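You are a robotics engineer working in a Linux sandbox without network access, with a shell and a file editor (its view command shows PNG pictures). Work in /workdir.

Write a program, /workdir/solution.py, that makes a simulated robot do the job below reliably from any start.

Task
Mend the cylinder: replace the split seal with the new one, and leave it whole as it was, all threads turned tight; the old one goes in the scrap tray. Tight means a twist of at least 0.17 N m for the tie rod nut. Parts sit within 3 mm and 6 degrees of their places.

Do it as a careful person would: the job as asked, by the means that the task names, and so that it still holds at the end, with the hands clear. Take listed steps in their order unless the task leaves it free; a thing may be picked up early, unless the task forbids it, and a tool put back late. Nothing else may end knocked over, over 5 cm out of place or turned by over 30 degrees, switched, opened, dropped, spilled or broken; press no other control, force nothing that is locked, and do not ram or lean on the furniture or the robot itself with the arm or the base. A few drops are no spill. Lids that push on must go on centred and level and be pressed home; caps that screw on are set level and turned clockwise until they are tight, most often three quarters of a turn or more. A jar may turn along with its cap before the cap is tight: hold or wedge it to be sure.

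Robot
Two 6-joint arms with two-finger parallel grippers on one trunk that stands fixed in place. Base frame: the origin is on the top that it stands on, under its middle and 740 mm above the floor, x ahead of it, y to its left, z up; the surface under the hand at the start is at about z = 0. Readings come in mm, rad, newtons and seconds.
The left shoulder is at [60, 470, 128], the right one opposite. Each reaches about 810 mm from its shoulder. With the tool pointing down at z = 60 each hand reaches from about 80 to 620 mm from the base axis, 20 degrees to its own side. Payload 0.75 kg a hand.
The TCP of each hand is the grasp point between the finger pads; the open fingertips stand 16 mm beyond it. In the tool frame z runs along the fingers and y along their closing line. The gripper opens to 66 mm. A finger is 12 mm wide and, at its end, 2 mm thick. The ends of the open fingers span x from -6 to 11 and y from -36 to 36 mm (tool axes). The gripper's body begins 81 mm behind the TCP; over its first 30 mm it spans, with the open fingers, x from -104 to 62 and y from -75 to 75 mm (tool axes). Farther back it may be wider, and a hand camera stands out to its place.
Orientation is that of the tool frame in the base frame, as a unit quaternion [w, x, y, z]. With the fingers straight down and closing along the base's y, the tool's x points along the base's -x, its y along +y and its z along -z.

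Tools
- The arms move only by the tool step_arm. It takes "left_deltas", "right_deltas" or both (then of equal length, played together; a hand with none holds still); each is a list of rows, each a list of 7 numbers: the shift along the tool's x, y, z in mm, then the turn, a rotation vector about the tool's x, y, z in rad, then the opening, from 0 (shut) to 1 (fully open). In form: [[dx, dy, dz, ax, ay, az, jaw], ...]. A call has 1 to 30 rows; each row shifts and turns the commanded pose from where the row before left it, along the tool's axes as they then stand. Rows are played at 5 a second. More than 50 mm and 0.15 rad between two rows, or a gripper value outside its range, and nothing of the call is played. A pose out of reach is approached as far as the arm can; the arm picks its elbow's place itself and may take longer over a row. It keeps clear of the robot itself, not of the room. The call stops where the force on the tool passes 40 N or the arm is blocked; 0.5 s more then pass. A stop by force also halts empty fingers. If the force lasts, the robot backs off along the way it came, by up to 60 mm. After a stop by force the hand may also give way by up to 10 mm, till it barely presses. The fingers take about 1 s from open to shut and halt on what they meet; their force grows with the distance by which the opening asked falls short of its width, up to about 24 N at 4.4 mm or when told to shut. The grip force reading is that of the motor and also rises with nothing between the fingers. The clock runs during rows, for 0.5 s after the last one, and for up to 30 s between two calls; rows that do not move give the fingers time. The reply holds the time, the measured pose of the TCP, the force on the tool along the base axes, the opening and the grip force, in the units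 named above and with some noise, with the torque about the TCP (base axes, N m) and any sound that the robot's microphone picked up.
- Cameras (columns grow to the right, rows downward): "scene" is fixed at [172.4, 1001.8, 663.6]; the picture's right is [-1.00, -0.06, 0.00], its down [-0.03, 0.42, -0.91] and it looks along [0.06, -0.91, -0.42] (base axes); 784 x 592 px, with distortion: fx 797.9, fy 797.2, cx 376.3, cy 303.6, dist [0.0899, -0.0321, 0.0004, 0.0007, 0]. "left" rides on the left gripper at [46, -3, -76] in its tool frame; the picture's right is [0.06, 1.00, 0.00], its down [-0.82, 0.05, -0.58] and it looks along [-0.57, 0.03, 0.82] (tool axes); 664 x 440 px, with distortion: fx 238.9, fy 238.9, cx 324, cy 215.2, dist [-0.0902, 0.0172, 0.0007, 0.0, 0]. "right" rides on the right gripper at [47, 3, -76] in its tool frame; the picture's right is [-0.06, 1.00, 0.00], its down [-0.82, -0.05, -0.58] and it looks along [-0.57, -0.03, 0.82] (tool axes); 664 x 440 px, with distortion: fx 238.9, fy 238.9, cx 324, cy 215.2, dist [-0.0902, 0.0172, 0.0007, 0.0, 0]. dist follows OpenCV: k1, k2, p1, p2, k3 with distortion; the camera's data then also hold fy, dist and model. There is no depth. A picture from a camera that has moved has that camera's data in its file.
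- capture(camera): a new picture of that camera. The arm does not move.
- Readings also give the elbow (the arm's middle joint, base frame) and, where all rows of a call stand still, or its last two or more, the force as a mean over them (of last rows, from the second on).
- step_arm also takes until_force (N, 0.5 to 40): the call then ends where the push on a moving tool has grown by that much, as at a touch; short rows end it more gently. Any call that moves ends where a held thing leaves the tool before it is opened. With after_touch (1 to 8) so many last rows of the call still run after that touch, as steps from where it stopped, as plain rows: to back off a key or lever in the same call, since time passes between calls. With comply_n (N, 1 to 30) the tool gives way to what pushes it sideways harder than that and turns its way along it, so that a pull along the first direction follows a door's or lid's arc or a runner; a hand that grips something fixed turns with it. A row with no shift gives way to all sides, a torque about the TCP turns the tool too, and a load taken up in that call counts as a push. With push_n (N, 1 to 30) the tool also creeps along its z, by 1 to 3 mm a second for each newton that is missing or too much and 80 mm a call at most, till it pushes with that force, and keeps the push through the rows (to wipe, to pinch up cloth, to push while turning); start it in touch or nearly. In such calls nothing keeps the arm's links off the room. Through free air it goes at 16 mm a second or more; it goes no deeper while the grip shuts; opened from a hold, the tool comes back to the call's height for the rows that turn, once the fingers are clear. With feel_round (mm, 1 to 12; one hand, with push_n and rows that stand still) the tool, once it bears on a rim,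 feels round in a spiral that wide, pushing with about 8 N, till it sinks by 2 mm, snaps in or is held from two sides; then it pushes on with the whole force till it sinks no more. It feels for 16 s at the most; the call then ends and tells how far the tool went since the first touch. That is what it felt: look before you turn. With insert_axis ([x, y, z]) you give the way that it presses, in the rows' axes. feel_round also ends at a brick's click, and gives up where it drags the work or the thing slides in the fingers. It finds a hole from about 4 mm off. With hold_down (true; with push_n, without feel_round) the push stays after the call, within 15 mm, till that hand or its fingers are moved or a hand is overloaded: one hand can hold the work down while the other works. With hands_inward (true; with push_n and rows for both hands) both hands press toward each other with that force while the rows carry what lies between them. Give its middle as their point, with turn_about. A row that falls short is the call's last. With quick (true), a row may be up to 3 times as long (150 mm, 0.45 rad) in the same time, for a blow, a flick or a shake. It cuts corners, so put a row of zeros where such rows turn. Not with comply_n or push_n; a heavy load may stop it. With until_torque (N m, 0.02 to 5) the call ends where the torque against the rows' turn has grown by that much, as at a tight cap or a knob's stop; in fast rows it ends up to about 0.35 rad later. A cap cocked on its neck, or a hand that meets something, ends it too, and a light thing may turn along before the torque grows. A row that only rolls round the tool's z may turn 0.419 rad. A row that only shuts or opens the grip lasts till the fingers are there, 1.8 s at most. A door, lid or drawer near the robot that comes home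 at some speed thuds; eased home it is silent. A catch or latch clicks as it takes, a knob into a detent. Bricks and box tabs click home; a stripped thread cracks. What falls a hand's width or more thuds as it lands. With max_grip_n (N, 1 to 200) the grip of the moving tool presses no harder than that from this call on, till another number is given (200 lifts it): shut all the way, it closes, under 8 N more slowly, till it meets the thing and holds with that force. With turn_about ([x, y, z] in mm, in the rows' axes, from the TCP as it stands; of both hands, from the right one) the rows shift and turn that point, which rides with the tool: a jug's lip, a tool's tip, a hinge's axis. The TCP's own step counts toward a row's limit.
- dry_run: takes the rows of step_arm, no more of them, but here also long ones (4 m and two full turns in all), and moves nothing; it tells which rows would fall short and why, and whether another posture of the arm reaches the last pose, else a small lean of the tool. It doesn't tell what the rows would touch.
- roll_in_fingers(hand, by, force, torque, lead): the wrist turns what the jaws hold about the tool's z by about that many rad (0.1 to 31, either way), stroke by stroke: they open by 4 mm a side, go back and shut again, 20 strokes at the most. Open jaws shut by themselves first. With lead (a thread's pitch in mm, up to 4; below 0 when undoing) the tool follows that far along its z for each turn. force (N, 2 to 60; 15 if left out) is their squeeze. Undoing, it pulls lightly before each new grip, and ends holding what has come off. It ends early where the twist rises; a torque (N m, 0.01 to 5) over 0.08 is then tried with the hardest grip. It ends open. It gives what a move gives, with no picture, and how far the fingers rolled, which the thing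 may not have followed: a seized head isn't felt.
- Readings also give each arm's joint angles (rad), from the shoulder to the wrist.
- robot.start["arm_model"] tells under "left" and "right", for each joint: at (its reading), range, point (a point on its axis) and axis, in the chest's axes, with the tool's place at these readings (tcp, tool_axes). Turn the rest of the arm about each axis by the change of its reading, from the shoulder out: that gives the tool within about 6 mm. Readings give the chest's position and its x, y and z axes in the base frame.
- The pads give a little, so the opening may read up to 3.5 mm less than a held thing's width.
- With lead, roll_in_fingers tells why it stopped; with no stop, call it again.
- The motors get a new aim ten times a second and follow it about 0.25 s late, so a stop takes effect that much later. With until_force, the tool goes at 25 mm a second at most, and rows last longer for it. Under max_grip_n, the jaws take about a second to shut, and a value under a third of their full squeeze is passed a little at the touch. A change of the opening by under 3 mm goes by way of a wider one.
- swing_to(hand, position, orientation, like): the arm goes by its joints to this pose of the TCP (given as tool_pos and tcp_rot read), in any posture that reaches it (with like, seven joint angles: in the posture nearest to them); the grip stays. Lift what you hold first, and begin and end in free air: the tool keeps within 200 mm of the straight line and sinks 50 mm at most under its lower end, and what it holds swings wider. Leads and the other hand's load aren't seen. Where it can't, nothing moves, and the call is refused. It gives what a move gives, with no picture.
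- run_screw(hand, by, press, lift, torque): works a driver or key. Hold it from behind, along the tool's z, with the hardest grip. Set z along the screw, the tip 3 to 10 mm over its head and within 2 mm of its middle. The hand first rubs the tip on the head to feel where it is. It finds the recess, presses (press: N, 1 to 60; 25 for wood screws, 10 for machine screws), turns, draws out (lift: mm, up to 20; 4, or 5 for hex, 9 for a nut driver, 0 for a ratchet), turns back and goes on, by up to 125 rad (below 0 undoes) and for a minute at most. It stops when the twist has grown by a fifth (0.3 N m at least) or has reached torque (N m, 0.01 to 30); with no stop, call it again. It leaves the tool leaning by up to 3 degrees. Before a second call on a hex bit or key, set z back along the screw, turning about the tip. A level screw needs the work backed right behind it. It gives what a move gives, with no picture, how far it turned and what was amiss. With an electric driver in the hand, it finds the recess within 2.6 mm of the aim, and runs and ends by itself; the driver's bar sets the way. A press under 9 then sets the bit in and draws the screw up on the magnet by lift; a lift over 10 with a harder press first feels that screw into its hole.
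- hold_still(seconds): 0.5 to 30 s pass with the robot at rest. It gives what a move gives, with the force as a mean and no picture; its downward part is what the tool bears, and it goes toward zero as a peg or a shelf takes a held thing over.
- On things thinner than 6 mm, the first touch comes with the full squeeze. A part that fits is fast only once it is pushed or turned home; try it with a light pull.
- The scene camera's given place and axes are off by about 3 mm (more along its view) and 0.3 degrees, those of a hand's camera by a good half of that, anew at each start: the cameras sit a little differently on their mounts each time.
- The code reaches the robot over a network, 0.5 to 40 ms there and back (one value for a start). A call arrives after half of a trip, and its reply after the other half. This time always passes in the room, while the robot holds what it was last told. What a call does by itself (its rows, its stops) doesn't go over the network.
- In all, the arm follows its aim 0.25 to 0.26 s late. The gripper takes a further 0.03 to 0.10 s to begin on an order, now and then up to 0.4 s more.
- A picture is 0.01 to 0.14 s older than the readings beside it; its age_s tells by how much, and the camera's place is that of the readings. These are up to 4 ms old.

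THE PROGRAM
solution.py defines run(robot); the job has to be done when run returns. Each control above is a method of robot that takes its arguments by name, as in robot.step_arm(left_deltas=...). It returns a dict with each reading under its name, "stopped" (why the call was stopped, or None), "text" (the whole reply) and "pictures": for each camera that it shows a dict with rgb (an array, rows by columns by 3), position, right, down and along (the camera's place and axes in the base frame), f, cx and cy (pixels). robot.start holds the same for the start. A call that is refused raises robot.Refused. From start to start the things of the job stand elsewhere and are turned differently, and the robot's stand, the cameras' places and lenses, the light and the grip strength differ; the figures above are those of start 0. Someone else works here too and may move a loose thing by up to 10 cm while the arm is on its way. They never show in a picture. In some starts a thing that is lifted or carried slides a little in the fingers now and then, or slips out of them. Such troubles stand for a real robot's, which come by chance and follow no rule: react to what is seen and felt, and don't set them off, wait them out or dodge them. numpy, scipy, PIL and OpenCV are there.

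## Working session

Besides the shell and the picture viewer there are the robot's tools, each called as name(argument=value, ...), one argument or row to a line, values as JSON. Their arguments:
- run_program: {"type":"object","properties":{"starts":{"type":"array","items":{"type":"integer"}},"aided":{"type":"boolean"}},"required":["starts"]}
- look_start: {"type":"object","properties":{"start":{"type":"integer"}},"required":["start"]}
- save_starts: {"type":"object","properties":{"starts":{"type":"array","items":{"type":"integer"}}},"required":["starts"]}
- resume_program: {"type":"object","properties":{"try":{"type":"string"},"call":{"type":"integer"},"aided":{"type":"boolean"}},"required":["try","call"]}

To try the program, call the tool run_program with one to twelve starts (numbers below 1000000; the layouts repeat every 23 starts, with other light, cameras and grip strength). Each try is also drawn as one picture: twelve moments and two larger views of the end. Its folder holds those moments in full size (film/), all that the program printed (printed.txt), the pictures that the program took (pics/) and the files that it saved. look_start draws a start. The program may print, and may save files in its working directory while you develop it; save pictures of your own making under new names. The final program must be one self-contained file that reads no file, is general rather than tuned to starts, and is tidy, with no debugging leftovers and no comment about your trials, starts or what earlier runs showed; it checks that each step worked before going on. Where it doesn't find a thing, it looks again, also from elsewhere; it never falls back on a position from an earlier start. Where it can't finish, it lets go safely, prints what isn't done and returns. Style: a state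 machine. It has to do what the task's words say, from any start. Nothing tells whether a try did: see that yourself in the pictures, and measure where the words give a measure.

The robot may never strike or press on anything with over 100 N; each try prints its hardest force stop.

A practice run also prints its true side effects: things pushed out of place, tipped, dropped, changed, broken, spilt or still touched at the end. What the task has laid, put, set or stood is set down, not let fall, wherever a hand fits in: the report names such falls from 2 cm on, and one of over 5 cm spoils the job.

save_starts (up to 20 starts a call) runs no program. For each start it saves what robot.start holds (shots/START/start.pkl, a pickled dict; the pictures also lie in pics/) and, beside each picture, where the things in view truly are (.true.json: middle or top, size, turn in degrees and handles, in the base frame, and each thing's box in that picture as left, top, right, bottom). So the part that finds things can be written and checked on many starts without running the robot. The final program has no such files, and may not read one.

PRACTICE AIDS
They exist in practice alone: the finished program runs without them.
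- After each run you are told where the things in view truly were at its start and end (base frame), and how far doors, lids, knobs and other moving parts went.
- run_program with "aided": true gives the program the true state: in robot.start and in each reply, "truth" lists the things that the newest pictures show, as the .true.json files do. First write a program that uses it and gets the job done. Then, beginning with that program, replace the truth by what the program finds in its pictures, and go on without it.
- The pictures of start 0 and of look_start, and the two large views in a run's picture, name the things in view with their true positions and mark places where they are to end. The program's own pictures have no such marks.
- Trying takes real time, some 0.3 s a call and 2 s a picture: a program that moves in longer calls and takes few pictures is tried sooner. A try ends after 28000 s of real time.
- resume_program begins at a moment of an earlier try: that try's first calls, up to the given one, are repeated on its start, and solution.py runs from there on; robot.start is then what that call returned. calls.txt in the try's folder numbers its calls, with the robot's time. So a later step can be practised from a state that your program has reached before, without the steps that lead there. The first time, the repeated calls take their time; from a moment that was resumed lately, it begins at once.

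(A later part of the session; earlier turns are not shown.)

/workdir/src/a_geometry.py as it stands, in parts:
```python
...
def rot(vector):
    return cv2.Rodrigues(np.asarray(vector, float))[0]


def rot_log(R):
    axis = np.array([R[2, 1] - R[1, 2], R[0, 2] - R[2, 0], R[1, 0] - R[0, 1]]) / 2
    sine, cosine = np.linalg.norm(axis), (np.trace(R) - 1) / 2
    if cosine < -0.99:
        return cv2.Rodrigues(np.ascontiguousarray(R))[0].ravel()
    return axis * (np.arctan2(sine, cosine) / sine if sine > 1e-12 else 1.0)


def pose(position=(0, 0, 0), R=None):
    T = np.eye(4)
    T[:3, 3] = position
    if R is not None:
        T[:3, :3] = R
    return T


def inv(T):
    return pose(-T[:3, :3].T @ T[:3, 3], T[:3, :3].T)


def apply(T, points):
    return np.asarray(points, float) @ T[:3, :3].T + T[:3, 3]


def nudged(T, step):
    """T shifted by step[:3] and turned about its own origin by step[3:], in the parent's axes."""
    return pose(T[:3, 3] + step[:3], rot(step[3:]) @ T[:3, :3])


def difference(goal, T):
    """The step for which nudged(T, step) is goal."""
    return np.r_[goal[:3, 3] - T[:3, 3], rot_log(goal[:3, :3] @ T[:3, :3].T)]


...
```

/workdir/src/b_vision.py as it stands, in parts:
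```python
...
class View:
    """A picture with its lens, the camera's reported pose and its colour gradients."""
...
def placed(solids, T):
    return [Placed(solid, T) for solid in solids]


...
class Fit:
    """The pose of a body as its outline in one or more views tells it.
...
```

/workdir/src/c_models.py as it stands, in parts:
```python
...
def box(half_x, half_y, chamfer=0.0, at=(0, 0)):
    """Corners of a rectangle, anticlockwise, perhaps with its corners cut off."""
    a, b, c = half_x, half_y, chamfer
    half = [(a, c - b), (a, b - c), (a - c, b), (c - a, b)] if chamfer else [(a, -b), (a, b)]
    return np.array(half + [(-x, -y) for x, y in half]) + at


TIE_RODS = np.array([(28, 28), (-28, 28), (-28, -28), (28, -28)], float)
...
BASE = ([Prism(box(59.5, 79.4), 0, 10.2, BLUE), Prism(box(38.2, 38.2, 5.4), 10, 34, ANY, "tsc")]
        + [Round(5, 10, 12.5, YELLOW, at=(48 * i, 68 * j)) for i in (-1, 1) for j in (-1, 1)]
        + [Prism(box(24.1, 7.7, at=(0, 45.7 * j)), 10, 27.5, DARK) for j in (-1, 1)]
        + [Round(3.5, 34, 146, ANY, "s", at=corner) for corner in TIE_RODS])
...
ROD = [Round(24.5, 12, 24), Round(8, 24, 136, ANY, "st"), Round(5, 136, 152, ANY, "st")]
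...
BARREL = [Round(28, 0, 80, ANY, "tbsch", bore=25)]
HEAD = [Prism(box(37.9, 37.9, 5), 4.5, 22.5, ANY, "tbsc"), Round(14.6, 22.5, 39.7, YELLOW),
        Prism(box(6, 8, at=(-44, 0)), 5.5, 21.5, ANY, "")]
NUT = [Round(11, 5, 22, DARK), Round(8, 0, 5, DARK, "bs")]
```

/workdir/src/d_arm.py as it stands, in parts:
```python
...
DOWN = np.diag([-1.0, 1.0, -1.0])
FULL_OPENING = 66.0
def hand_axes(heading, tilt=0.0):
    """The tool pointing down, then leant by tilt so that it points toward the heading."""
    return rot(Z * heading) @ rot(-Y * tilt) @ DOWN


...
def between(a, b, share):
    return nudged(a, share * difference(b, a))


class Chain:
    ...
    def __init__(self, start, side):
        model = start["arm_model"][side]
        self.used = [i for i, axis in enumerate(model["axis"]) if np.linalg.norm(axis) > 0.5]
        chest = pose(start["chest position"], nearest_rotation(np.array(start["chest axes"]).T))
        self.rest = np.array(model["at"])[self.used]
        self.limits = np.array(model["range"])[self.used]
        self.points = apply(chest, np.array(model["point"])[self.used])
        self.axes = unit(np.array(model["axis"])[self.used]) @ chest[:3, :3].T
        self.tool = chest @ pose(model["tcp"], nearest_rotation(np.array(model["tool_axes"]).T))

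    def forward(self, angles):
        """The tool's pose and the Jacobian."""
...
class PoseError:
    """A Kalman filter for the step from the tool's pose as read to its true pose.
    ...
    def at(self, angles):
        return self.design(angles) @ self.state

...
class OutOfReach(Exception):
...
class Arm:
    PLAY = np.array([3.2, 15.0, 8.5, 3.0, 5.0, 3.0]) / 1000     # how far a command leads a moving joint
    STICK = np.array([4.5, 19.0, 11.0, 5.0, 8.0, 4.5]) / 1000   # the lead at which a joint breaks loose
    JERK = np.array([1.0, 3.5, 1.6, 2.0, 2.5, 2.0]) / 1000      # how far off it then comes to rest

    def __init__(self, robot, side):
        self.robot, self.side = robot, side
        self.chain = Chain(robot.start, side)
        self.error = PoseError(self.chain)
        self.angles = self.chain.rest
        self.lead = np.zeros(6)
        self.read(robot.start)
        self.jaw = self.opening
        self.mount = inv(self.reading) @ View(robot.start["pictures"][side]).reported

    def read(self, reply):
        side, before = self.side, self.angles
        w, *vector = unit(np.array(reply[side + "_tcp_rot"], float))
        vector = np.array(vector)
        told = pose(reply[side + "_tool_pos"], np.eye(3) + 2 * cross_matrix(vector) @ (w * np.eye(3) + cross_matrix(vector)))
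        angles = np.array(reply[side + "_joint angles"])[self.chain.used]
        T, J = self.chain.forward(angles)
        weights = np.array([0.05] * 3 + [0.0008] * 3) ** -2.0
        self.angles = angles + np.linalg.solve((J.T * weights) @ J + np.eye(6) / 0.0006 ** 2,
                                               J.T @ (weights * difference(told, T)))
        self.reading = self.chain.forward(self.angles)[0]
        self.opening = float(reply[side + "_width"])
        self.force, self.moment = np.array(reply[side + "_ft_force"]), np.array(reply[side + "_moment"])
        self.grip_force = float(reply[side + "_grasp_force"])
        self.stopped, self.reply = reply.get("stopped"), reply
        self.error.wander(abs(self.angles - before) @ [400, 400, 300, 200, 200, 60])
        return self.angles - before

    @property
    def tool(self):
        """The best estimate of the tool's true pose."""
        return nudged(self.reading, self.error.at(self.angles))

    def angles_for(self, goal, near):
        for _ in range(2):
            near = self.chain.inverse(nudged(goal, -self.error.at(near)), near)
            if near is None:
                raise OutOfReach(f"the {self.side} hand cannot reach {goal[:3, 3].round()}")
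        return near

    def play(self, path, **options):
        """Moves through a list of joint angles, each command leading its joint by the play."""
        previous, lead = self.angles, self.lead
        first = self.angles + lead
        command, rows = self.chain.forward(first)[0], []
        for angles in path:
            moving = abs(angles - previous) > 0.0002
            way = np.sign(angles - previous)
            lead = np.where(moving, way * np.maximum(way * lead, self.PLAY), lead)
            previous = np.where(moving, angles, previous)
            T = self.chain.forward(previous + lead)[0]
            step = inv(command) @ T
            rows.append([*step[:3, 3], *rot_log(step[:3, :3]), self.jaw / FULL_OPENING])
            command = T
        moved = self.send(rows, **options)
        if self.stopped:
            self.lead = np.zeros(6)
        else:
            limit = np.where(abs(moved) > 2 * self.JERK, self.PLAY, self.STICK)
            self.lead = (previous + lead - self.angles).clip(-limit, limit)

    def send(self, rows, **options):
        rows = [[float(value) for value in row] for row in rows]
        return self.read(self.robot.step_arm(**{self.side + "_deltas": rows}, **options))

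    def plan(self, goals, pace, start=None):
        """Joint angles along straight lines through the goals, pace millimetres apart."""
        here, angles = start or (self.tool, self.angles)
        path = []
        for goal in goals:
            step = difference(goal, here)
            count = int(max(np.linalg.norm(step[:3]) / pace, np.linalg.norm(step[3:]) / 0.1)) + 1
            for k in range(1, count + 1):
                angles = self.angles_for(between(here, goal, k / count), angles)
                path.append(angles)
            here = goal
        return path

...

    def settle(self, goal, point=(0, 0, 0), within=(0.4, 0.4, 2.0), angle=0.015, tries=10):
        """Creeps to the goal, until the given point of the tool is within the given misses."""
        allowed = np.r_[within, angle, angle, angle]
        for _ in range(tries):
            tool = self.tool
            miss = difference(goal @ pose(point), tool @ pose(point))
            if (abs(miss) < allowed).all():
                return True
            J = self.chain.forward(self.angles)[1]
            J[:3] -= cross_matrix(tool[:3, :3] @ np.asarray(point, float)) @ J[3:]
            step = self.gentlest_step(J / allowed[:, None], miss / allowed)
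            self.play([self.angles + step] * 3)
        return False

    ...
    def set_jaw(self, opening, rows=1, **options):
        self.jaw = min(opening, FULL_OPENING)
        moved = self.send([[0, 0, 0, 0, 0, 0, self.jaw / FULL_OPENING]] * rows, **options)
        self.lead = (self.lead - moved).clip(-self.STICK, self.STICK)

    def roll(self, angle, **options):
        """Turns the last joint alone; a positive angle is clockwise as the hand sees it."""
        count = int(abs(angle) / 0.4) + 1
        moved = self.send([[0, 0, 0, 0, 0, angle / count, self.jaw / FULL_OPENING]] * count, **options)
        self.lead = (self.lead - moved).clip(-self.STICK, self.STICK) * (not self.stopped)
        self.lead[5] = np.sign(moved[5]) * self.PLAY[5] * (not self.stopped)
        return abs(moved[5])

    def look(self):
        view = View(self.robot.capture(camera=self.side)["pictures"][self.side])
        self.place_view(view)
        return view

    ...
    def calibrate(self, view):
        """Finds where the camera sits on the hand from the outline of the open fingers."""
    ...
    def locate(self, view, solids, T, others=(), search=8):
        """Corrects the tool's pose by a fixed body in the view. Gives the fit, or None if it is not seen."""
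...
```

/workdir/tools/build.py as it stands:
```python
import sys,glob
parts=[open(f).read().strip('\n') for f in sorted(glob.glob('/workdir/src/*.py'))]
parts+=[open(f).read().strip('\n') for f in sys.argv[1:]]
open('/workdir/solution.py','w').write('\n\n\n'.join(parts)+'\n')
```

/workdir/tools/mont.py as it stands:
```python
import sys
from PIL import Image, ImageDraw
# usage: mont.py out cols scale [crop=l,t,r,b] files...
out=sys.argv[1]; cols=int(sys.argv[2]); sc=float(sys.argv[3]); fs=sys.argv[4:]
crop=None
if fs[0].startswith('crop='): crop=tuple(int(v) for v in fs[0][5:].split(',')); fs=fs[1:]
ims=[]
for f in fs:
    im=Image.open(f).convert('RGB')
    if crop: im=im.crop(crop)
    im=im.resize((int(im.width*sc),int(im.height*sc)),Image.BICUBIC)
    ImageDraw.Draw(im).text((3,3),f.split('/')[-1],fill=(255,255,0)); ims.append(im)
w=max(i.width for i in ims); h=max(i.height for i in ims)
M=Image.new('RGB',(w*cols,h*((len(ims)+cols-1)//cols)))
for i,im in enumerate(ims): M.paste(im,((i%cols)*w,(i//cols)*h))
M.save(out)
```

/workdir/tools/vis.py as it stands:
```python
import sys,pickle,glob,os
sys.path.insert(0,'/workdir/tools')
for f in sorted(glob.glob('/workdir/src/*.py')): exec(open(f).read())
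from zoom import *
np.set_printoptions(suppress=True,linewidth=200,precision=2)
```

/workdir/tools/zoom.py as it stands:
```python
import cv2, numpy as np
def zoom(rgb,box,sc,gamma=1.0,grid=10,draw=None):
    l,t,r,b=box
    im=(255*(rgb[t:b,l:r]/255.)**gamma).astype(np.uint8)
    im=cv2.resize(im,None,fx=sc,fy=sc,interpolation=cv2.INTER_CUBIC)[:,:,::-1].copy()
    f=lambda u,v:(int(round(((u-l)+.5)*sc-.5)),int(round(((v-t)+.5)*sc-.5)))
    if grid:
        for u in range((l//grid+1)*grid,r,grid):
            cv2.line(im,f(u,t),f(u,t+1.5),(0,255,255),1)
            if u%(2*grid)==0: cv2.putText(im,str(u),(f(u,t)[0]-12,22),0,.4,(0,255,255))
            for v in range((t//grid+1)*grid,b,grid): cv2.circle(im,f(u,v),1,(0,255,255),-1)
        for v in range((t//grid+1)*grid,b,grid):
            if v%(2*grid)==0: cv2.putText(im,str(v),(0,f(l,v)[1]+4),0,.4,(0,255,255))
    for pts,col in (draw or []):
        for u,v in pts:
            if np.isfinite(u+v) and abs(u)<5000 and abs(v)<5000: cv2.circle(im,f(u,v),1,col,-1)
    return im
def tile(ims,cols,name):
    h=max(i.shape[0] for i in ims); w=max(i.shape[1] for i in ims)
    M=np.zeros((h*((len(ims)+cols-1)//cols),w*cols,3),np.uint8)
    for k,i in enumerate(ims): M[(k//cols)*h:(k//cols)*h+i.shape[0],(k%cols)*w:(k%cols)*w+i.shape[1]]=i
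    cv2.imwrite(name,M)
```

View /workdir/v/m.png

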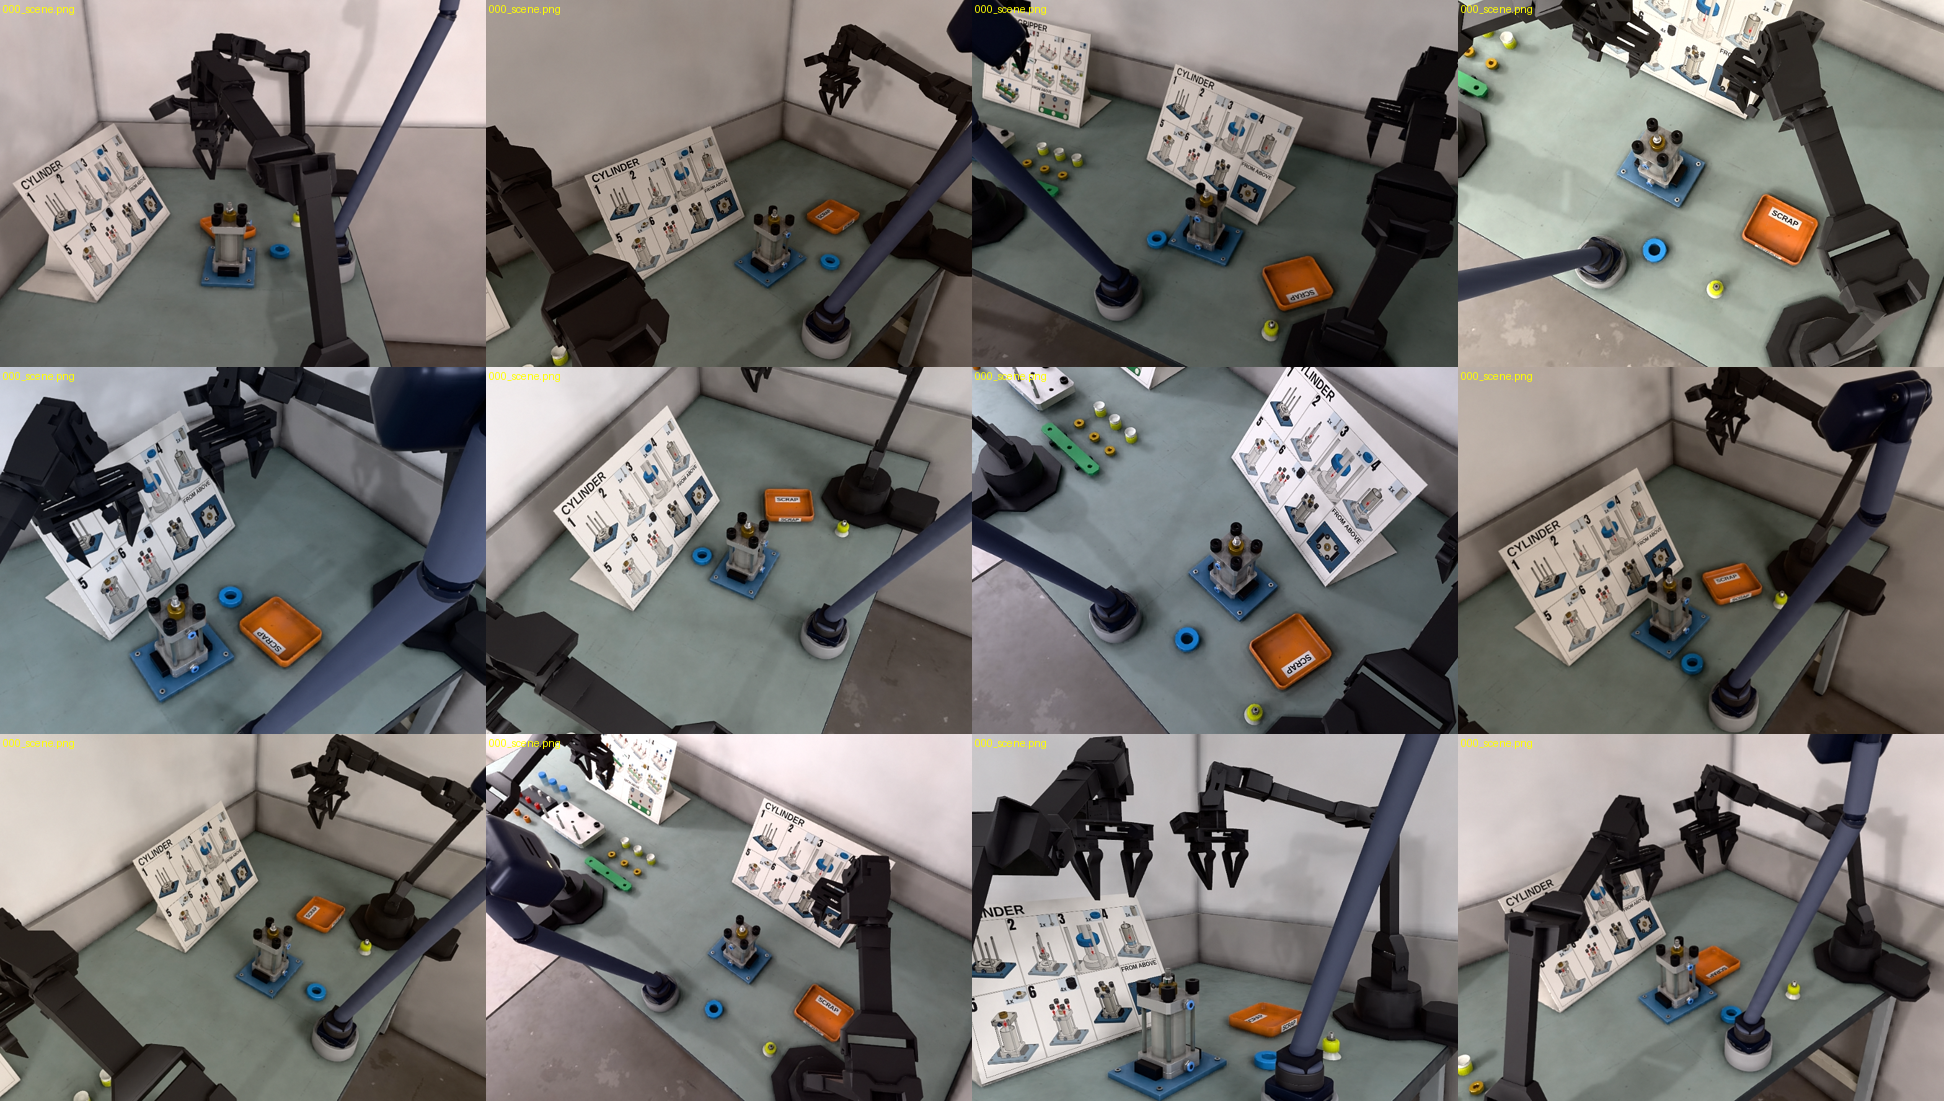

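```bash
cd /workdir && python3 - <<'E'
s=open('src/d_arm.py').read()
old=s[s.index("    def play(self, path, **options):"):s.index("    def send(self, rows, **options):")]
new='''    def play(self, path, **options):
        """Moves through a list of joint angles, each command leading its joint by the play."""
        previous, lead, run = self.angles, self.lead, np.zeros(6)
        command, rows = self.chain.forward(previous + lead)[0], []
        for angles in path:
            step = np.where(abs(angles - previous) > 0.0002, angles - previous, 0)
            way = np.sign(step)
            lead = np.where(way != 0, way * np.maximum(way * lead, self.PLAY), lead)
            run = np.where(run * way < 0, 0, run) + step
            previous = previous + step
            T = self.chain.forward(previous + lead)[0]
            change = inv(command) @ T
            rows.append([*change[:3, 3], *rot_log(change[:3, :3]), self.jaw / FULL_OPENING])
            command = T
        self.send(rows, **options)
        lead = previous + lead - self.angles
        sliding = np.sign(run) * self.PLAY
        lead = np.where(abs(run) > 2 * self.PLAY, sliding + 0.5 * (lead - sliding).clip(-self.PLAY, self.PLAY), lead)
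        self.lead = np.zeros(6) if self.stopped else lead.clip(-self.STICK, self.STICK)

'''
s=s.replace(old,new)
s=s.replace("STICK = np.array([4.5, 19.0, 11.0, 5.0, 8.0, 4.5])","STICK = np.array([4.5, 21.0, 12.0, 5.5, 8.0, 5.0])")
old=s[s.index("    def plan(self, goals, pace, start=None):"):s.index("    def settle(")]
new='''    def posture(self, goal):
        """Joint angles for a pose, elbow up and wrist bent down."""
        shoulder = self.chain.points[0]
        bearing = np.arctan2(*(goal[:2, 3] - 230 * goal[:2, 2] - shoulder[:2])[::-1])
        across = goal[:3, 1]
        twist = (bearing - np.arctan2(-across[0], across[1]) + np.pi) % (2 * np.pi) - np.pi
        angles = np.array([bearing, 0.2, 1.7, 0, 1.2, twist])
        seed = self.chain.forward(angles)[0]
        for share in (0.25, 0.5, 0.75, 1):
            angles = self.angles_for(between(seed, goal, share), angles)
        if angles[4] < 0.2 or not 0.45 < angles[2] < 2.95:
            raise OutOfReach(f"the {self.side} arm is ill placed at {goal[:3, 3].round()}")
        return angles

    def tool_at(self, angles):
        return nudged(self.chain.forward(angles)[0], self.error.at(angles))

    def line(self, angles, goal, pace):
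        """Joint angles along the straight line from these to a pose, pace millimetres apart."""
        here, path = self.tool_at(angles), [angles]
        step = difference(goal, here)
        count = int(max(np.linalg.norm(step[:3]) / pace, np.linalg.norm(step[3:]) / 0.1)) + 1
        for k in range(1, count + 1):
            path.append(self.angles_for(between(here, goal, k / count), path[-1]))
        return path[1:]

    def sweep(self, first, last, pace):
        """Joint angles from one posture to another, all joints moving evenly."""
        speeds = [self.chain.forward(angles)[1] @ (last - first) for angles in (first, (first + last) / 2, last)]
        count = int(max(max(np.linalg.norm(v[:3]) / pace, np.linalg.norm(v[3:]) / 0.1) for v in speeds)) + 1
        return list(np.linspace(first, last, count + 1)[1:])

    def follow(self, path, **options):
        """Plays a path of any length. Tells whether it was not stopped."""
        path = path + path[-1:]
        for k in range(0, len(path), 30):
            self.play(path[k:k + 30], **options)
            if self.stopped:
                return False
        return True

    def move(self, goal, pace=20.0, **options):
        return self.follow(self.line(self.angles, goal, pace), **options)

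'''
s=s.replace(old,new)
s=s.replace("within=(0.4, 0.4, 2.0), angle=0.015, tries=10","within=(0.6, 0.6, 2.5), angle=0.015, tries=6")
s=s.replace('''            self.play([self.angles + step] * 3)
        return False''','''            self.play([self.angles + step * share for share in (0.7, 1, 1)])
        return False''')
s=s.replace('''        return nudged(self.reading, self.error.at(self.angles))
''','''        return self.tool_at(self.angles)
''')
s=s.replace('''        self.reading = self.chain.forward(self.angles)[0]
''','')
s=s.replace("inv(self.reading) @","inv(self.tool) @")
open('src/d_arm.py','w').write(s)
E
cat > src/e_bench.py <<'E'
# --------------------------------------------------------------------------------------
# The room on the bench
# --------------------------------------------------------------------------------------


def hand_points(opening):
    """Points on the hand's surface, in the tool's frame."""
    points = []
    for back in np.arange(0, 97, 12.0):
        for x in (max(-2 - 0.36 * back, -24), min(9 + 0.2 * back, 24)):
            for y in (opening / 2, opening / 2 + min(1.5 + 0.42 * back, 30)):
                points += [(x, y, 16 - back), (x, -y, 16 - back)]
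    for (x0, x1), half, (z0, z1) in (((-104, 62), 75, (-111, -81)), ((-104, 50), 50, (-260, -111))):
        axes = [np.linspace(a, b, int((b - a) / 17) + 2) for a, b in ((x0, x1), (-half, half), (z0, z1))]
        grid = np.stack(np.meshgrid(*axes), -1).reshape(-1, 3)
        points += list(grid[((grid == grid.min(0)) | (grid == grid.max(0))).any(1)])
    return np.array(points)


def circle(radius, count=16):
    angles = np.arange(count) * 2 * np.pi / count
    return radius * np.c_[np.cos(angles), np.sin(angles)]


class Room:
    """How high things stand on the bench, cell by cell, and how far points keep from them."""

    CELL, STEP, HEADROOM = 4.0, 5.0, 6.0
    CORNER, SHAPE, LEVELS = np.array([-160.0, -720.0]), (220, 360), 90

    def __init__(self, heights=None):
        self.heights = np.zeros(self.SHAPE, np.float32) if heights is None else heights.copy()
        self.field = None

    def cells(self, points):
        return np.round((points[..., :2] - self.CORNER) / self.CELL).astype(np.int32)

    def mask(self, corners):
        mask = np.zeros(self.SHAPE, np.uint8)
        return cv2.fillConvexPoly(mask, cv2.convexHull(self.cells(corners)[:, ::-1].copy()), 1) > 0

    def add(self, points):
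        """Stands the hull of these points on the bench."""
        mask = self.mask(points)
        self.heights[mask] = np.maximum(self.heights[mask], points[:, 2].max())
        self.field = None

    def clearance(self, points):
        """The least level distance from each set of points to what stands as high as they are."""
        if self.field is None:
            tops = np.where(self.heights > 0, self.heights + self.HEADROOM, -1)
            self.field = np.array([cv2.distanceTransform(np.uint8(tops < level * self.STEP), cv2.DIST_L2, 5)
                                   for level in range(self.LEVELS)]).clip(0, 100) * self.CELL
        i, j = np.moveaxis(self.cells(points).clip(0, np.array(self.SHAPE) - 1), -1, 0)
        return self.field[(points[..., 2] / self.STEP).astype(int).clip(0, self.LEVELS - 1), i, j].min(-1)
E
cat > dev/x1.py <<'E'
def column(corners, top): 
    c=np.asarray(corners,float); return np.vstack([np.c_[c,np.full(len(c),z)] for z in (0,top/2,top)])
class Part:
    def __init__(s,name,solids,home,hull,width,grip):
        s.name,s.solids,s.home,s.hull,s.width,s.grip=name,solids,home,hull,width,grip; s.pose=home; s.where='mounted'
class X1:
    def __init__(s,robot):
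        c=robot.true('piston rod')[0][0]; s.C=C=pose([c[0],c[1],0])
        s.arms={k:Arm(robot,k) for k in ('left','right')}
        for k,a in s.arms.items():
            v=View(robot.start['pictures'][k]); log('cal',a.calibrate(v))
        s.rod=Part('rod',ROD,C@pose([0,0,22]),column(circle(8),152),16,0)
        s.barrel=Part('barrel',BARREL,C@pose([0,0,34]),column(circle(28),80),56,72)
        s.head=Part('head',HEAD,C@pose([0,0,110]),column(box(44,38,at=(-6,0)),40),29,42)
        s.nuts=[Part('nut',NUT,C@pose([*p,132]),column(circle(11),22),22,27) for p in TIE_RODS]
        s.parts=[s.rod,s.barrel,s.head]+s.nuts
        s.static=Room()
        s.static.add(column(circle(50),400)); s.static.add(column(box(60,400,at=(480,0)),270))
        s.static.add(apply(C,column(box(60,80),13))); s.static.add(apply(C,column(box(38,54),34))); s.static.add(apply(C,column(box(32,32),146)))
        s.a=None; s.held=None; s.truth0=robot.truth
    def room(s,skip=None):
        r=Room(s.static.heights)
        for p in s.parts:
            if p is not skip and p.where!='held': r.add(apply(p.pose,p.hull))
        return r
    def use(s,side):
        for k,a in s.arms.items():
            if k!=side:
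                s.a=a; g=pose([280,400 if k=='left' else -400,300],DOWN)
                if np.linalg.norm(a.tool[:3,3]-g[:3,3])>30: s.travel(g)
        s.a=s.arms[side]
    def travel(s,goal):
        a=s.a; room=s.room(); pts=hand_points(a.opening)
        if s.held: pts=np.vstack([pts,apply(s.held.in_hand,s.held.hull)])
        z0,z1=a.tool[2,3],goal[2,3]
        for lift in [0]+list(np.arange(min(z0,z1)+15,330,15)):
            try:
                up=a.line(a.angles,pose([0,0,lift-z0])@a.tool,20) if lift>z0 else []
                over=a.posture(pose([0,0,max(0,lift-z1)])@goal)
                mid=a.sweep(up[-1] if up else a.angles,over,30)
                down=a.line(over,goal,20) if lift>z1 else []
            except OutOfReach as e: log(e); continue
            if room.clearance(np.vstack([apply(a.tool_at(q),pts) for q in mid]))>10:
                log('travel',lift,len(up),len(mid),len(down)); return a.follow(up+mid+down)
        raise Exception('no way')
    def mounted(s): return BASE+sum([placed(p.solids,inv(s.C)@p.pose) for p in s.parts if p.where=='mounted'],[])
    def fix(s,search=8):
        a=s.a; t=a.tool; v=a.look(); others=[]
        if s.held:
            p=s.held; T=t@p.in_hand; f=Fit([v],p.solids,T,[1.5,1.5,2,.04,.04,.04 if p is s.head else .001],search=8)
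            log('  held',round(f.support,2),f.count,difference(f.pose,T)*DEG,f.doubt*DEG)
            if f.support>.5: p.in_hand=inv(t)@f.pose
            others=[(p.solids,t@p.in_hand)]
        f=a.locate(v,s.mounted(),s.C,others,search=search); log('  fix',R.n,f and (round(f.support,2),f.count),difference(a.tool,t)*DEG,(inv(s.C)@a.tool)[:3,3])
        s.save_view(v); return v
    def save_view(s,v):
        pickle.dump((R.pic,v.camera,s.a.tool,s.a.opening,s.C,[(p.name,p.where,p.pose if p.where!='held' else s.a.tool@p.in_hand) for p in s.parts]),open(f'view{R.n}.pkl','wb'))
    def st(s,tag):
        a=s.a; log(tag,R.n,R.t,(inv(s.C)@a.tool)[:3,3],'F',a.force,a.moment,'w',a.opening,a.grip_force,a.stopped,[l for l in a.reply['text'].split('\n') if not l.startswith(('left_','right_','chest','time_s'))])
    def bearing(s,T): d=T[:2,3]-s.a.chain.points[0][:2]; return np.arctan2(d[1],d[0])
    def grab(s,p):
        a=s.a; a.set_jaw(0); s.st('shut'); p.in_hand=inv(a.tool)@p.pose; p.in_hand[1,3]=0; p.where='held'; s.held=p
    def let_go(s,p,where,T,opening):
        s.a.set_jaw(opening); p.where=where; p.pose=T; s.held=None; s.st('opened')
    def park(s,p,xy):
        a=s.a; T=pose([*xy,0]); 
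        if p.name=='nut': T=pose([*xy,0],rot(Z*s.bearing(T))@DOWN@p.in_hand[:3,:3]); T[:3,:3]=rot(Z*np.arctan2(T[1,0],T[0,0]))
        g=T@inv(p.in_hand); s.travel(pose([0,0,25])@g); s.fix(); g=T@inv(p.in_hand)
        a.move(pose([0,0,-4])@g,pace=5); s.st('set'); T=a.tool@p.in_hand; log(T[:3,3]); T=pose([*T[:2,3],0],rot(Z*np.arctan2(T[1,0],T[0,0])))
        s.let_go(p,'bench',T,min(66,p.width+14)); a.move(pose([0,0,45])@a.tool); s.fix(); log('parked',T[:3,3],R.true(p.name))
    def undo(s,p,xy):
        a=s.a; a.set_jaw(29); g=p.pose@pose([0,0,p.grip]); g[:3,:3]=hand_axes(s.bearing(g))
        s.travel(pose([0,0,45])@g); s.fix(40); a.move(pose([0,0,16])@g,pace=10); s.fix(); a.settle(pose([0,0,16])@g,within=(1,1,6))
        a.move(g,pace=5); a.settle(g); s.st('down')
        for k in range(7):
            a.roll(2.85-a.angles[5]); a.set_jaw(0); a.roll(-5.7)
            if k<6: a.set_jaw(28.5)
            if k in(2,4): a.move(pose([0,0,2.5])@a.tool)
        p.pose=pose([0,0,7])@p.pose; s.grab(p); z=a.tool[2,3]
        a.move(pose([0,0,26])@a.tool,pace=5); s.st('lifted'); a.roll(-a.angles[5]); s.fix(); s.park(p,xy)
    def take(s,p,tilt,lift,xy,heading):
        a=s.a; a.set_jaw(min(66,p.width+12)); g=p.pose@pose([0,0,p.grip],hand_axes(heading,tilt)); g=g@pose([-3.5,0,0]); g[:2,3]-=(g@pose([3.5,0,10]))[:2,3]-p.pose[:2,3]
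        s.travel(pose([*g[:2,3],205],g[:3,:3])); s.fix(); a.move(pose([0,0,25])@g,pace=12); s.fix(); a.settle(pose([0,0,25])@g,within=(1,1,6))
        a.move(g,pace=5); a.settle(g); s.fix(); s.grab(p); t=a.tool
        for z in (8,16,26,40,lift*.7,lift):
            a.move(pose([0,0,z])@t,pace=5); s.st('up'); s.fix(); log([R.true(n) for n in (p.name,'rod','seal')][:1],R.true('piston rod'),R.true('split'))
        s.park(p,xy)
def checkpoint(s):
    for a in s.arms.values(): a.robot=None; a.reply={'text':''}
    pickle.dump({k:v for k,v in s.__dict__.items()},open(f'state{R.n}.pkl','wb')); log('CHECKPOINT',R.n)
    for a in s.arms.values(): a.robot=R
E
cat > dev/r1.py <<'E'
def run(robot):
    global R
    R=Spy(robot); s=X1(R)
    s.use('left'); s.undo(s.nuts[0],(330,190)); s.undo(s.nuts[1],(260,200)); checkpoint(s)
    s.use('right'); s.undo(s.nuts[2],(340,-330)); s.undo(s.nuts[3],(350,-250)); checkpoint(s)
    s.use('left'); s.take(s.head,.25,76,(150,200),-1.2); checkpoint(s)
    s.take(s.barrel,.15,152,(210,300),-np.pi/2); checkpoint(s)
    a=s.a; a.set_jaw(66)
    for h,t,z in ((-1.2,.3,200),(-.785,.9,150),(-.785,1,110)):
        g=s.C@pose([0,0,z],hand_axes(h,t))@pose([0,0,-60*t]); s.travel(pose([0,0,200-z])@g); a.move(g); s.fix()
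    log(R.truth)
E
cat > dev/common.py <<'E'
import pickle, os, sys, time, copyreg
np.set_printoptions(suppress=True,linewidth=220,precision=2)
LOG=open('log.txt','w',buffering=1)
def log(*a): print(*a,file=LOG)
DEG=np.array([1,1,1,57.3,57.3,57.3])
import types
_m=sys.modules.get(__name__)
if _m is None or _m.__dict__ is not globals():
    class _M(types.ModuleType):
        def __getattr__(s,k):
            try: return _G[k]
            except KeyError: raise AttributeError(k)
    _G=globals(); sys.modules[__name__]=_M(__name__)
class Spy:
    """counts calls, keeps truth and the replies"""
    def __init__(s,robot,n=0): s.r=robot; s.n=n; s.start=robot.start; s.Refused=robot.Refused; s.truth=robot.start.get('truth'); s.t=0; s.calls=open('replies.txt','w',buffering=1)
    def __getattr__(s,k):
        if k.startswith('__'): raise AttributeError(k)
        def f(**kw):
            s.n+=1; r=getattr(s.r,k)(**kw)
            if k=='capture': s.truth=r.get('truth'); s.pic=r['pictures'][kw['camera']]
            s.t=r.get('time_s',s.t); side='left' if 'left_deltas' in kw or kw.get('hand')=='left' else 'right'
            extra=[l for l in r['text'].split('\n') if not l.startswith(('left_','right_','chest','time_s','left joints','right joints'))]
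            print(s.n,s.t,k,{a:(b if not a.endswith('deltas') else len(b)) for a,b in kw.items()},extra,*([r.get(side+x) for x in ('_tool_pos','_ft_force','_moment','_width','_grasp_force')] if k!='capture' else []),file=s.calls)
            return r
        return f
    def true(s,name):
        return [(t['centre'],t['yaw'],t['tilt'],t['foot_top_z']) for t in s.truth or [] if name in t['name'] and 'centre' in t]
E
python3 tools/build.py dev/common.py dev/x1.py dev/r1.py; cat > tools/an4.py <<'E'
exec(open('/workdir/tools/vis.py').read())
s=pickle.load(open('shots/3/start.pkl','rb'))
class Rb: start=s
for side,sg in (('right',1),('left',-1)):
  a=Arm(Rb,side)
  for p,h,t in [((271,-28,205),1.2,0),((243,0,258),1.57,.15),((243,0,55),.785,1),((243,0,200),.785,1),((243,-100,55),.785,1),((340,-330,27),.5,0),((210,-300,72),1.57,.15),((280,-400,300),0,0)]:
    try: print(side,p,a.posture(pose(np.array(p)*[1,sg,1],hand_axes(h*sg,t))))
    except OutOfReach as e: print(e)
E
python3 tools/an4.py
```

```text
right (271, -28, 205) [ 1.13  0.48  0.96 -0.    1.7  -0.08]
right (243, 0, 258) [ 1.18  0.47  0.8   0.06  1.73 -0.38]
right (243, 0, 55) [ 1.39  0.35  2.07 -1.9   0.53  2.31]
right (243, 0, 200) [ 1.39  0.07  1.9  -1.12  0.56  1.4 ]
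right (243, -100, 55) [ 1.32  0.14  2.44 -2.22  0.57  2.61]
right (340, -330, 27) [ 0.46  0.09  2.19 -0.    0.86 -0.04]
right (210, -300, 72) [ 0.75 -0.35  2.49  0.14  0.91 -0.9 ]
right (280, -400, 300) [ 0.31 -0.39  1.72  0.    1.81  0.31]
left (271, -28, 205) [ 1.13  0.48  0.96 -0.    1.7  -0.08]
left (243, 0, 258) [ 1.18  0.47  0.8   0.06  1.73 -0.38]
left (243, 0, 55) [ 1.39  0.35  2.07 -1.9   0.53  2.31]
left (243, 0, 200) [ 1.39  0.07  1.9  -1.12  0.56  1.4 ]
left (243, -100, 55) [ 1.32  0.14  2.44 -2.22  0.57  2.61]
left (340, -330, 27) [ 0.46  0.09  2.19 -0.    0.86 -0.04]
left (210, -300, 72) [ 0.75 -0.35  2.49  0.14  0.91 -0.9 ]
left (280, -400, 300) [ 0.31 -0.39  1.72  0.    1.81  0.31]
```

```bash
cd /workdir && python3 - <<'E'
import pickle
print(pickle.load(open('shots/3/start.pkl','rb'))['arm_model']['left'])
s=open('src/d_arm.py').read()
s=s.replace("        angles = np.array([bearing, 0.2, 1.7, 0, 1.2, twist])","        angles = np.array([bearing * self.sense, 0.2, 1.7, 0, 1.2, twist * self.sense])")
s=s.replace("        self.error = PoseError(self.chain)\n","        self.sense = np.sign(self.chain.axes[0][2])     # the left arm's joints count the other way\n        self.error = PoseError(self.chain)\n")
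s=s.replace('''    def angles_for(self''','''    @property
    def twist(self):
        """The last joint's angle, clockwise as the hand sees it."""
        return self.angles[5] * self.sense

    def angles_for(self''')
open('src/d_arm.py','w').write(s)
s=open('dev/x1.py').read()
s=s.replace("a.angles[5]","a.twist")
open('dev/x1.py','w').write(s)
E
python3 tools/build.py dev/common.py dev/x1.py dev/r1.py; python3 tools/an4.py | tail -8
```

```text
{'at': [1.05523, 0.38118, 0.0, 0.78191, 0.00017, 1.99177, 1.05261], 'range': [[-3.05433, 3.05433], [-1.81514, 1.22173], [0.0, 0.0], [0.03491, 3.10669], [-3.05433, 3.05433], [-1.8326, 2.19911], [-3.05433, 3.05433]], 'point': [[60.0, 470.0, -48.0], [60.0, 470.0, 0.0], [60.0, 470.0, 0.0], [142.3, 324.8, 256.3], [232.8, 165.1, 335.7], [278.1, 85.2, 375.3], [277.4, 86.4, 270.6]], 'axis': [[0.0, 0.0, -1.0], [0.87, 0.4931, 0.0], [0.0, 0.0, 0.0], [0.87, 0.4931, 0.0], [-0.4527, 0.7987, -0.3965], [0.87, 0.493, -0.0002], [0.0067, -0.0114, 0.9999]], 'slides': [False, False, False, False, False, False, False], 'tcp': [276.8, 87.5, 175.6], 'tool_axes': [[-1.0, 0.0018, 0.0059], [0.0018, 0.9999, 0.0114], [-0.0059, 0.0114, -0.9999]]}
left (271, -28, 205) [ 1.13  0.48  0.96 -0.    1.7  -0.08]
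left (243, 0, 258) [ 1.18  0.47  0.8   0.06  1.73 -0.38]
left (243, 0, 55) [ 1.39  0.35  2.07 -1.9   0.53  2.31]
left (243, 0, 200) [ 1.39  0.07  1.9  -1.12  0.56  1.4 ]
left (243, -100, 55) [ 1.32  0.14  2.44 -2.22  0.57  2.61]
left (340, -330, 27) [ 0.46  0.09  2.19 -0.    0.86 -0.04]
left (210, -300, 72) [ 0.75 -0.35  2.49  0.14  0.91 -0.9 ]
left (280, -400, 300) [ 0.31 -0.39  1.72  0.    1.81  0.31]
```

run_program(
  starts=[3],
  aided=true,
)

```text
start 3: the program crashed; ended at 181 s after 93 calls; force stops 0; side effects: none; picture: runs/008_start3/film.png
truly, at the start (base frame, mm): piston rod middle [243.0, 0.0, 98.0], turned -90.0 degrees; new seal middle [76.0, -81.0, 7.0], turned 63.0 degrees; cylinder barrel middle [243.0, 0.0, 74.0], turned -90.0 degrees; cylinder head middle [237.0, 0.0, 129.0], turned -90.0 degrees; tie rod nut middle [215.0, 28.0, 143.0], turned -90.0 degrees; tie rod nut middle [271.0, 28.0, 143.0], turned -90.0 degrees; tie rod nut middle [215.0, -28.0, 143.0], turned -90.0 degrees; tie rod nut middle [271.0, -28.0, 143.0], turned -90.0 degrees; scrap tray top [243.0, -290.0, 4.0], turned -90.0 degrees; scrap tray middle [243.0, -290.0, 11.0], turned -90.0 degrees; leaflet middle [537.0, 103.0, 133.0], turned -89.0 degrees; yellow-capped suction cup middle [68.0, -230.0, 22.0], turned -80.0 degrees
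truly, at the end (base frame, mm): piston rod middle [243.0, 0.0, 98.0], turned -90.0 degrees; new seal middle [76.0, -81.0, 7.0], turned 63.0 degrees; cylinder barrel middle [243.0, 0.0, 74.0], turned -90.0 degrees; cylinder head middle [237.0, 0.0, 130.0], turned -90.0 degrees; tie rod nut middle [264.0, 199.0, 11.0], turned -125.0 degrees; tie rod nut middle [271.0, 28.0, 149.0], turned 97.0 degrees; tie rod nut middle [215.0, -28.0, 143.0], turned -90.0 degrees; tie rod nut middle [271.0, -28.0, 143.0], turned -90.0 degrees; scrap tray top [243.0, -290.0, 4.0], turned -90.0 degrees; leaflet middle [537.0, 103.0, 133.0], turned -89.0 degrees; brass stem nut middle [278.0, 480.0, 7.0], turned -90.0 degrees; scrap tray middle [243.0, -290.0, 11.0], turned -90.0 degrees; brass stem nut middle [278.0, 545.0, 7.0], turned -90.0 degrees; backing plate middle [206.0, 550.0, 16.0], turned -90.0 degrees; plate rest middle [206.0, 550.0, 6.0], turned -90.0 degrees; yellow-capped suction cup middle [68.0, -230.0, 22.0], turned -80.0 degrees
Traceback (most recent call last):
  File "solution.py", line 923, in run
    s.use('left'); s.undo(s.nuts[0],(330,190)); s.undo(s.nuts[1],(260,200)); checkpoint(s)
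                                                                             ~~~~~~~~~~^^^
  File "solution.py", line 916, in checkpoint
    pickle.dump({k:v for k,v in s.__dict__.items()},open(f'state{R.n}.pkl','wb')); log('CHECKPOINT',R.n)
    ~~~~~~~~~~~^^^^^^^^^^^^^^^^^^^^^^^^^^^^^^^^^^^^^^^^^^^^^^^^^^^^^^^^^^^^^^^^^^
_pickle.PicklingError: Can't pickle <class '<run_path>.Arm'>: import of module '<run_path>' failed
```

```bash
cd /workdir && cat runs/008_start3/log.txt; ls runs/008_start3/pics | grep png; python3 tools/mont.py v/m.png 3 0.9 $(ls runs/008_start3/pics/*left.png | sed -n 2,7p)
```

```text
cal True
cal True
travel 0 0 10 0
travel 0 0 12 0
  fix 4 (0.81, 362) [ 6.99  9.19 -1.14  3.39  0.16 -0.16] [ 34.69  36.19 200.16]
  fix 6 (0.82, 394) [ 0.16  0.03 -0.27  0.05  0.11 -0.05] [ 28.34  27.54 169.14]
down 8 13.7 [ 28.06  28.   158.5 ] F [  6.3 -12.5   0.8] [-0.13 -0.01 -0.01] w 28.9 0.0 None ["left joints allow a turn about the tool's z of: [2.967, -2.967]"]
shut 38 77.8 [ 27.12  29.31 180.02] F [ 3.1 -6.8  2.1] [ 0.19  0.16 -0.03] w 0.2 20.5 None ["left joints allow a turn about the tool's z of: [5.76, -0.175]"]
lifted 39 79.8 [ 27.11  29.86 207.79] F [-6.1 13.8 -7.2] [-0.26 -0.05 -0.04] w 0.2 20.3 None ["left joints allow a turn about the tool's z of: [5.76, -0.175]"]
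  held 0.4 42 [-0.36  2.69 -1.76 -0.87 -0.01  0.  ] [0.42 0.6  1.8  2.25 2.21 0.06]
  fix 41 (0.81, 351) [-0.02 -0.05  0.04  0.12  0.11  0.45] [ 26.66  29.05 209.2 ]
travel 216.01528910562183 1 7 8
  held 0.0 36 [ 0. -0.  0.  0.  0. -0.] [1.45 1.42 1.98 2.29 2.29 0.06]
  fix 43 (0.73, 67) [ 0.54 -0.1  -0.09 -0.01 -0.06 -0.05] [ 90.86 189.36  68.95]
set 44 89.5 [ 88.03 189.05  36.24] F [ 1.3 -0.4  4.6] [ 0.2   0.13 -0.06] w 0.2 20.2 None ["left joints allow a turn about the tool's z of: [2.967, -2.967]"]
[329.64 189.66  -4.78]
opened 45 90.8 [ 87.14 189.85  34.39] F [-3.8  4.7  1.1] [-0.2  -0.18 -0.01] w 36.1 0.2 None ["left joints allow a turn about the tool's z of: [2.967, -2.967]"]
  fix 47 (0.73, 70) [ 0.15  0.04 -0.01 -0.02  0.01 -0.03] [ 89.14 188.99  78.78]
parked [329.64 189.66   0.  ] [([215.0, 28.0, 143.0], -90.0, 0, [132.0, 154.0]), ([271.0, 28.0, 149.0], 97.0, 0, [138.0, 160.0]), ([215.0, -28.0, 143.0], -90.0, 0, [132.0, 154.0]), ([271.0, -28.0, 143.0], -90.0, 0, [132.0, 154.0]), ([278.0, 480.0, 7.0], -90.0, 0, [0.0, 14.0]), ([278.0, 545.0, 7.0], -90.0, 0, [0.0, 14.0])]
travel 214.93230567138056 7 8 1
  fix 50 (0.78, 390) [ 0.14  0.61 -0.51  0.12 -0.09 -0.16] [-28.19  28.77 205.19]
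  fix 52 (0.81, 420) [ 0.2  -0.07 -0.08  0.07 -0.02  0.01] [-27.65  26.85 175.43]
down 54 103.7 [-28.42  27.99 157.58] F [  4.8 -14.9   3.4] [0.28 0.08 0.01] w 28.9 0.0 None ["left joints allow a turn about the tool's z of: [2.967, -2.967]"]
shut 84 167.8 [-28.1   28.67 174.54] F [-0.9  3.8  0.6] [-0.23  0.   -0.01] w 21.1 25.6 None ["left joints allow a turn about the tool's z of: [5.76, -0.175]"]
lifted 85 169.8 [-27.62  28.95 197.78] F [-5.2 15.7 -7.1] [-0.26 -0.04  0.  ] w 21.1 25.7 None ["left joints allow a turn about the tool's z of: [5.934, -0.175]"]
  held 0.93 40 [ 0.19  0.36  1.68  1.21 -0.66 -0.  ] [0.32 0.38 0.98 2.01 1.46 0.06]
  fix 87 (0.75, 357) [ 0.22  0.36 -0.25  0.07 -0.05  0.48] [-27.24  28.16 198.45]
travel 163.86287910800786 0 7 6
  held 0.97 40 [-0.03  0.15  0.21  0.26 -0.04 -0.  ] [0.31 0.31 0.95 1.84 1.62 0.06]
  fix 89 None [0. 0. 0. 0. 0. 0.] [ 15.8  199.72  57.63]
set 90 178.3 [ 19.33 199.84  33.11] F [-0.8  0.2 15.3] [0.32 0.3  0.  ] w 21.1 25.2 None ["left joints allow a turn about the tool's z of: [2.967, -2.967]"]
[261.89 199.8   -0.55]
opened 91 179.3 [ 19.49 200.31  29.67] F [ 0.9 -2.3  4.8] [ 0.25  0.15 -0.04] w 35.8 0.1 None ["left joints allow a turn about the tool's z of: [2.967, -2.967]"]
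  fix 93 None [0. 0. 0. 0. 0. 0.] [ 20.4  199.32  75.09]
parked [261.89 199.8    0.  ] [([264.0, 199.0, 11.0], -125.0, 0, [0.0, 22.0]), ([271.0, 28.0, 149.0], 97.0, 0, [138.0, 160.0]), ([215.0, -28.0, 143.0], -90.0, 0, [132.0, 154.0]), ([271.0, -28.0, 143.0], -90.0, 0, [132.0, 154.0]), ([278.0, 480.0, 7.0], -90.0, 0, [0.0, 14.0]), ([278.0, 545.0, 7.0], -90.0, 0, [0.0, 14.0])]
000_left.png
000_right.png
000_scene.png
005_left.png
008_left.png
053_left.png
056_left.png
061_left.png
065_left.png
067_left.png
110_left.png
113_left.png
117_left.png
```

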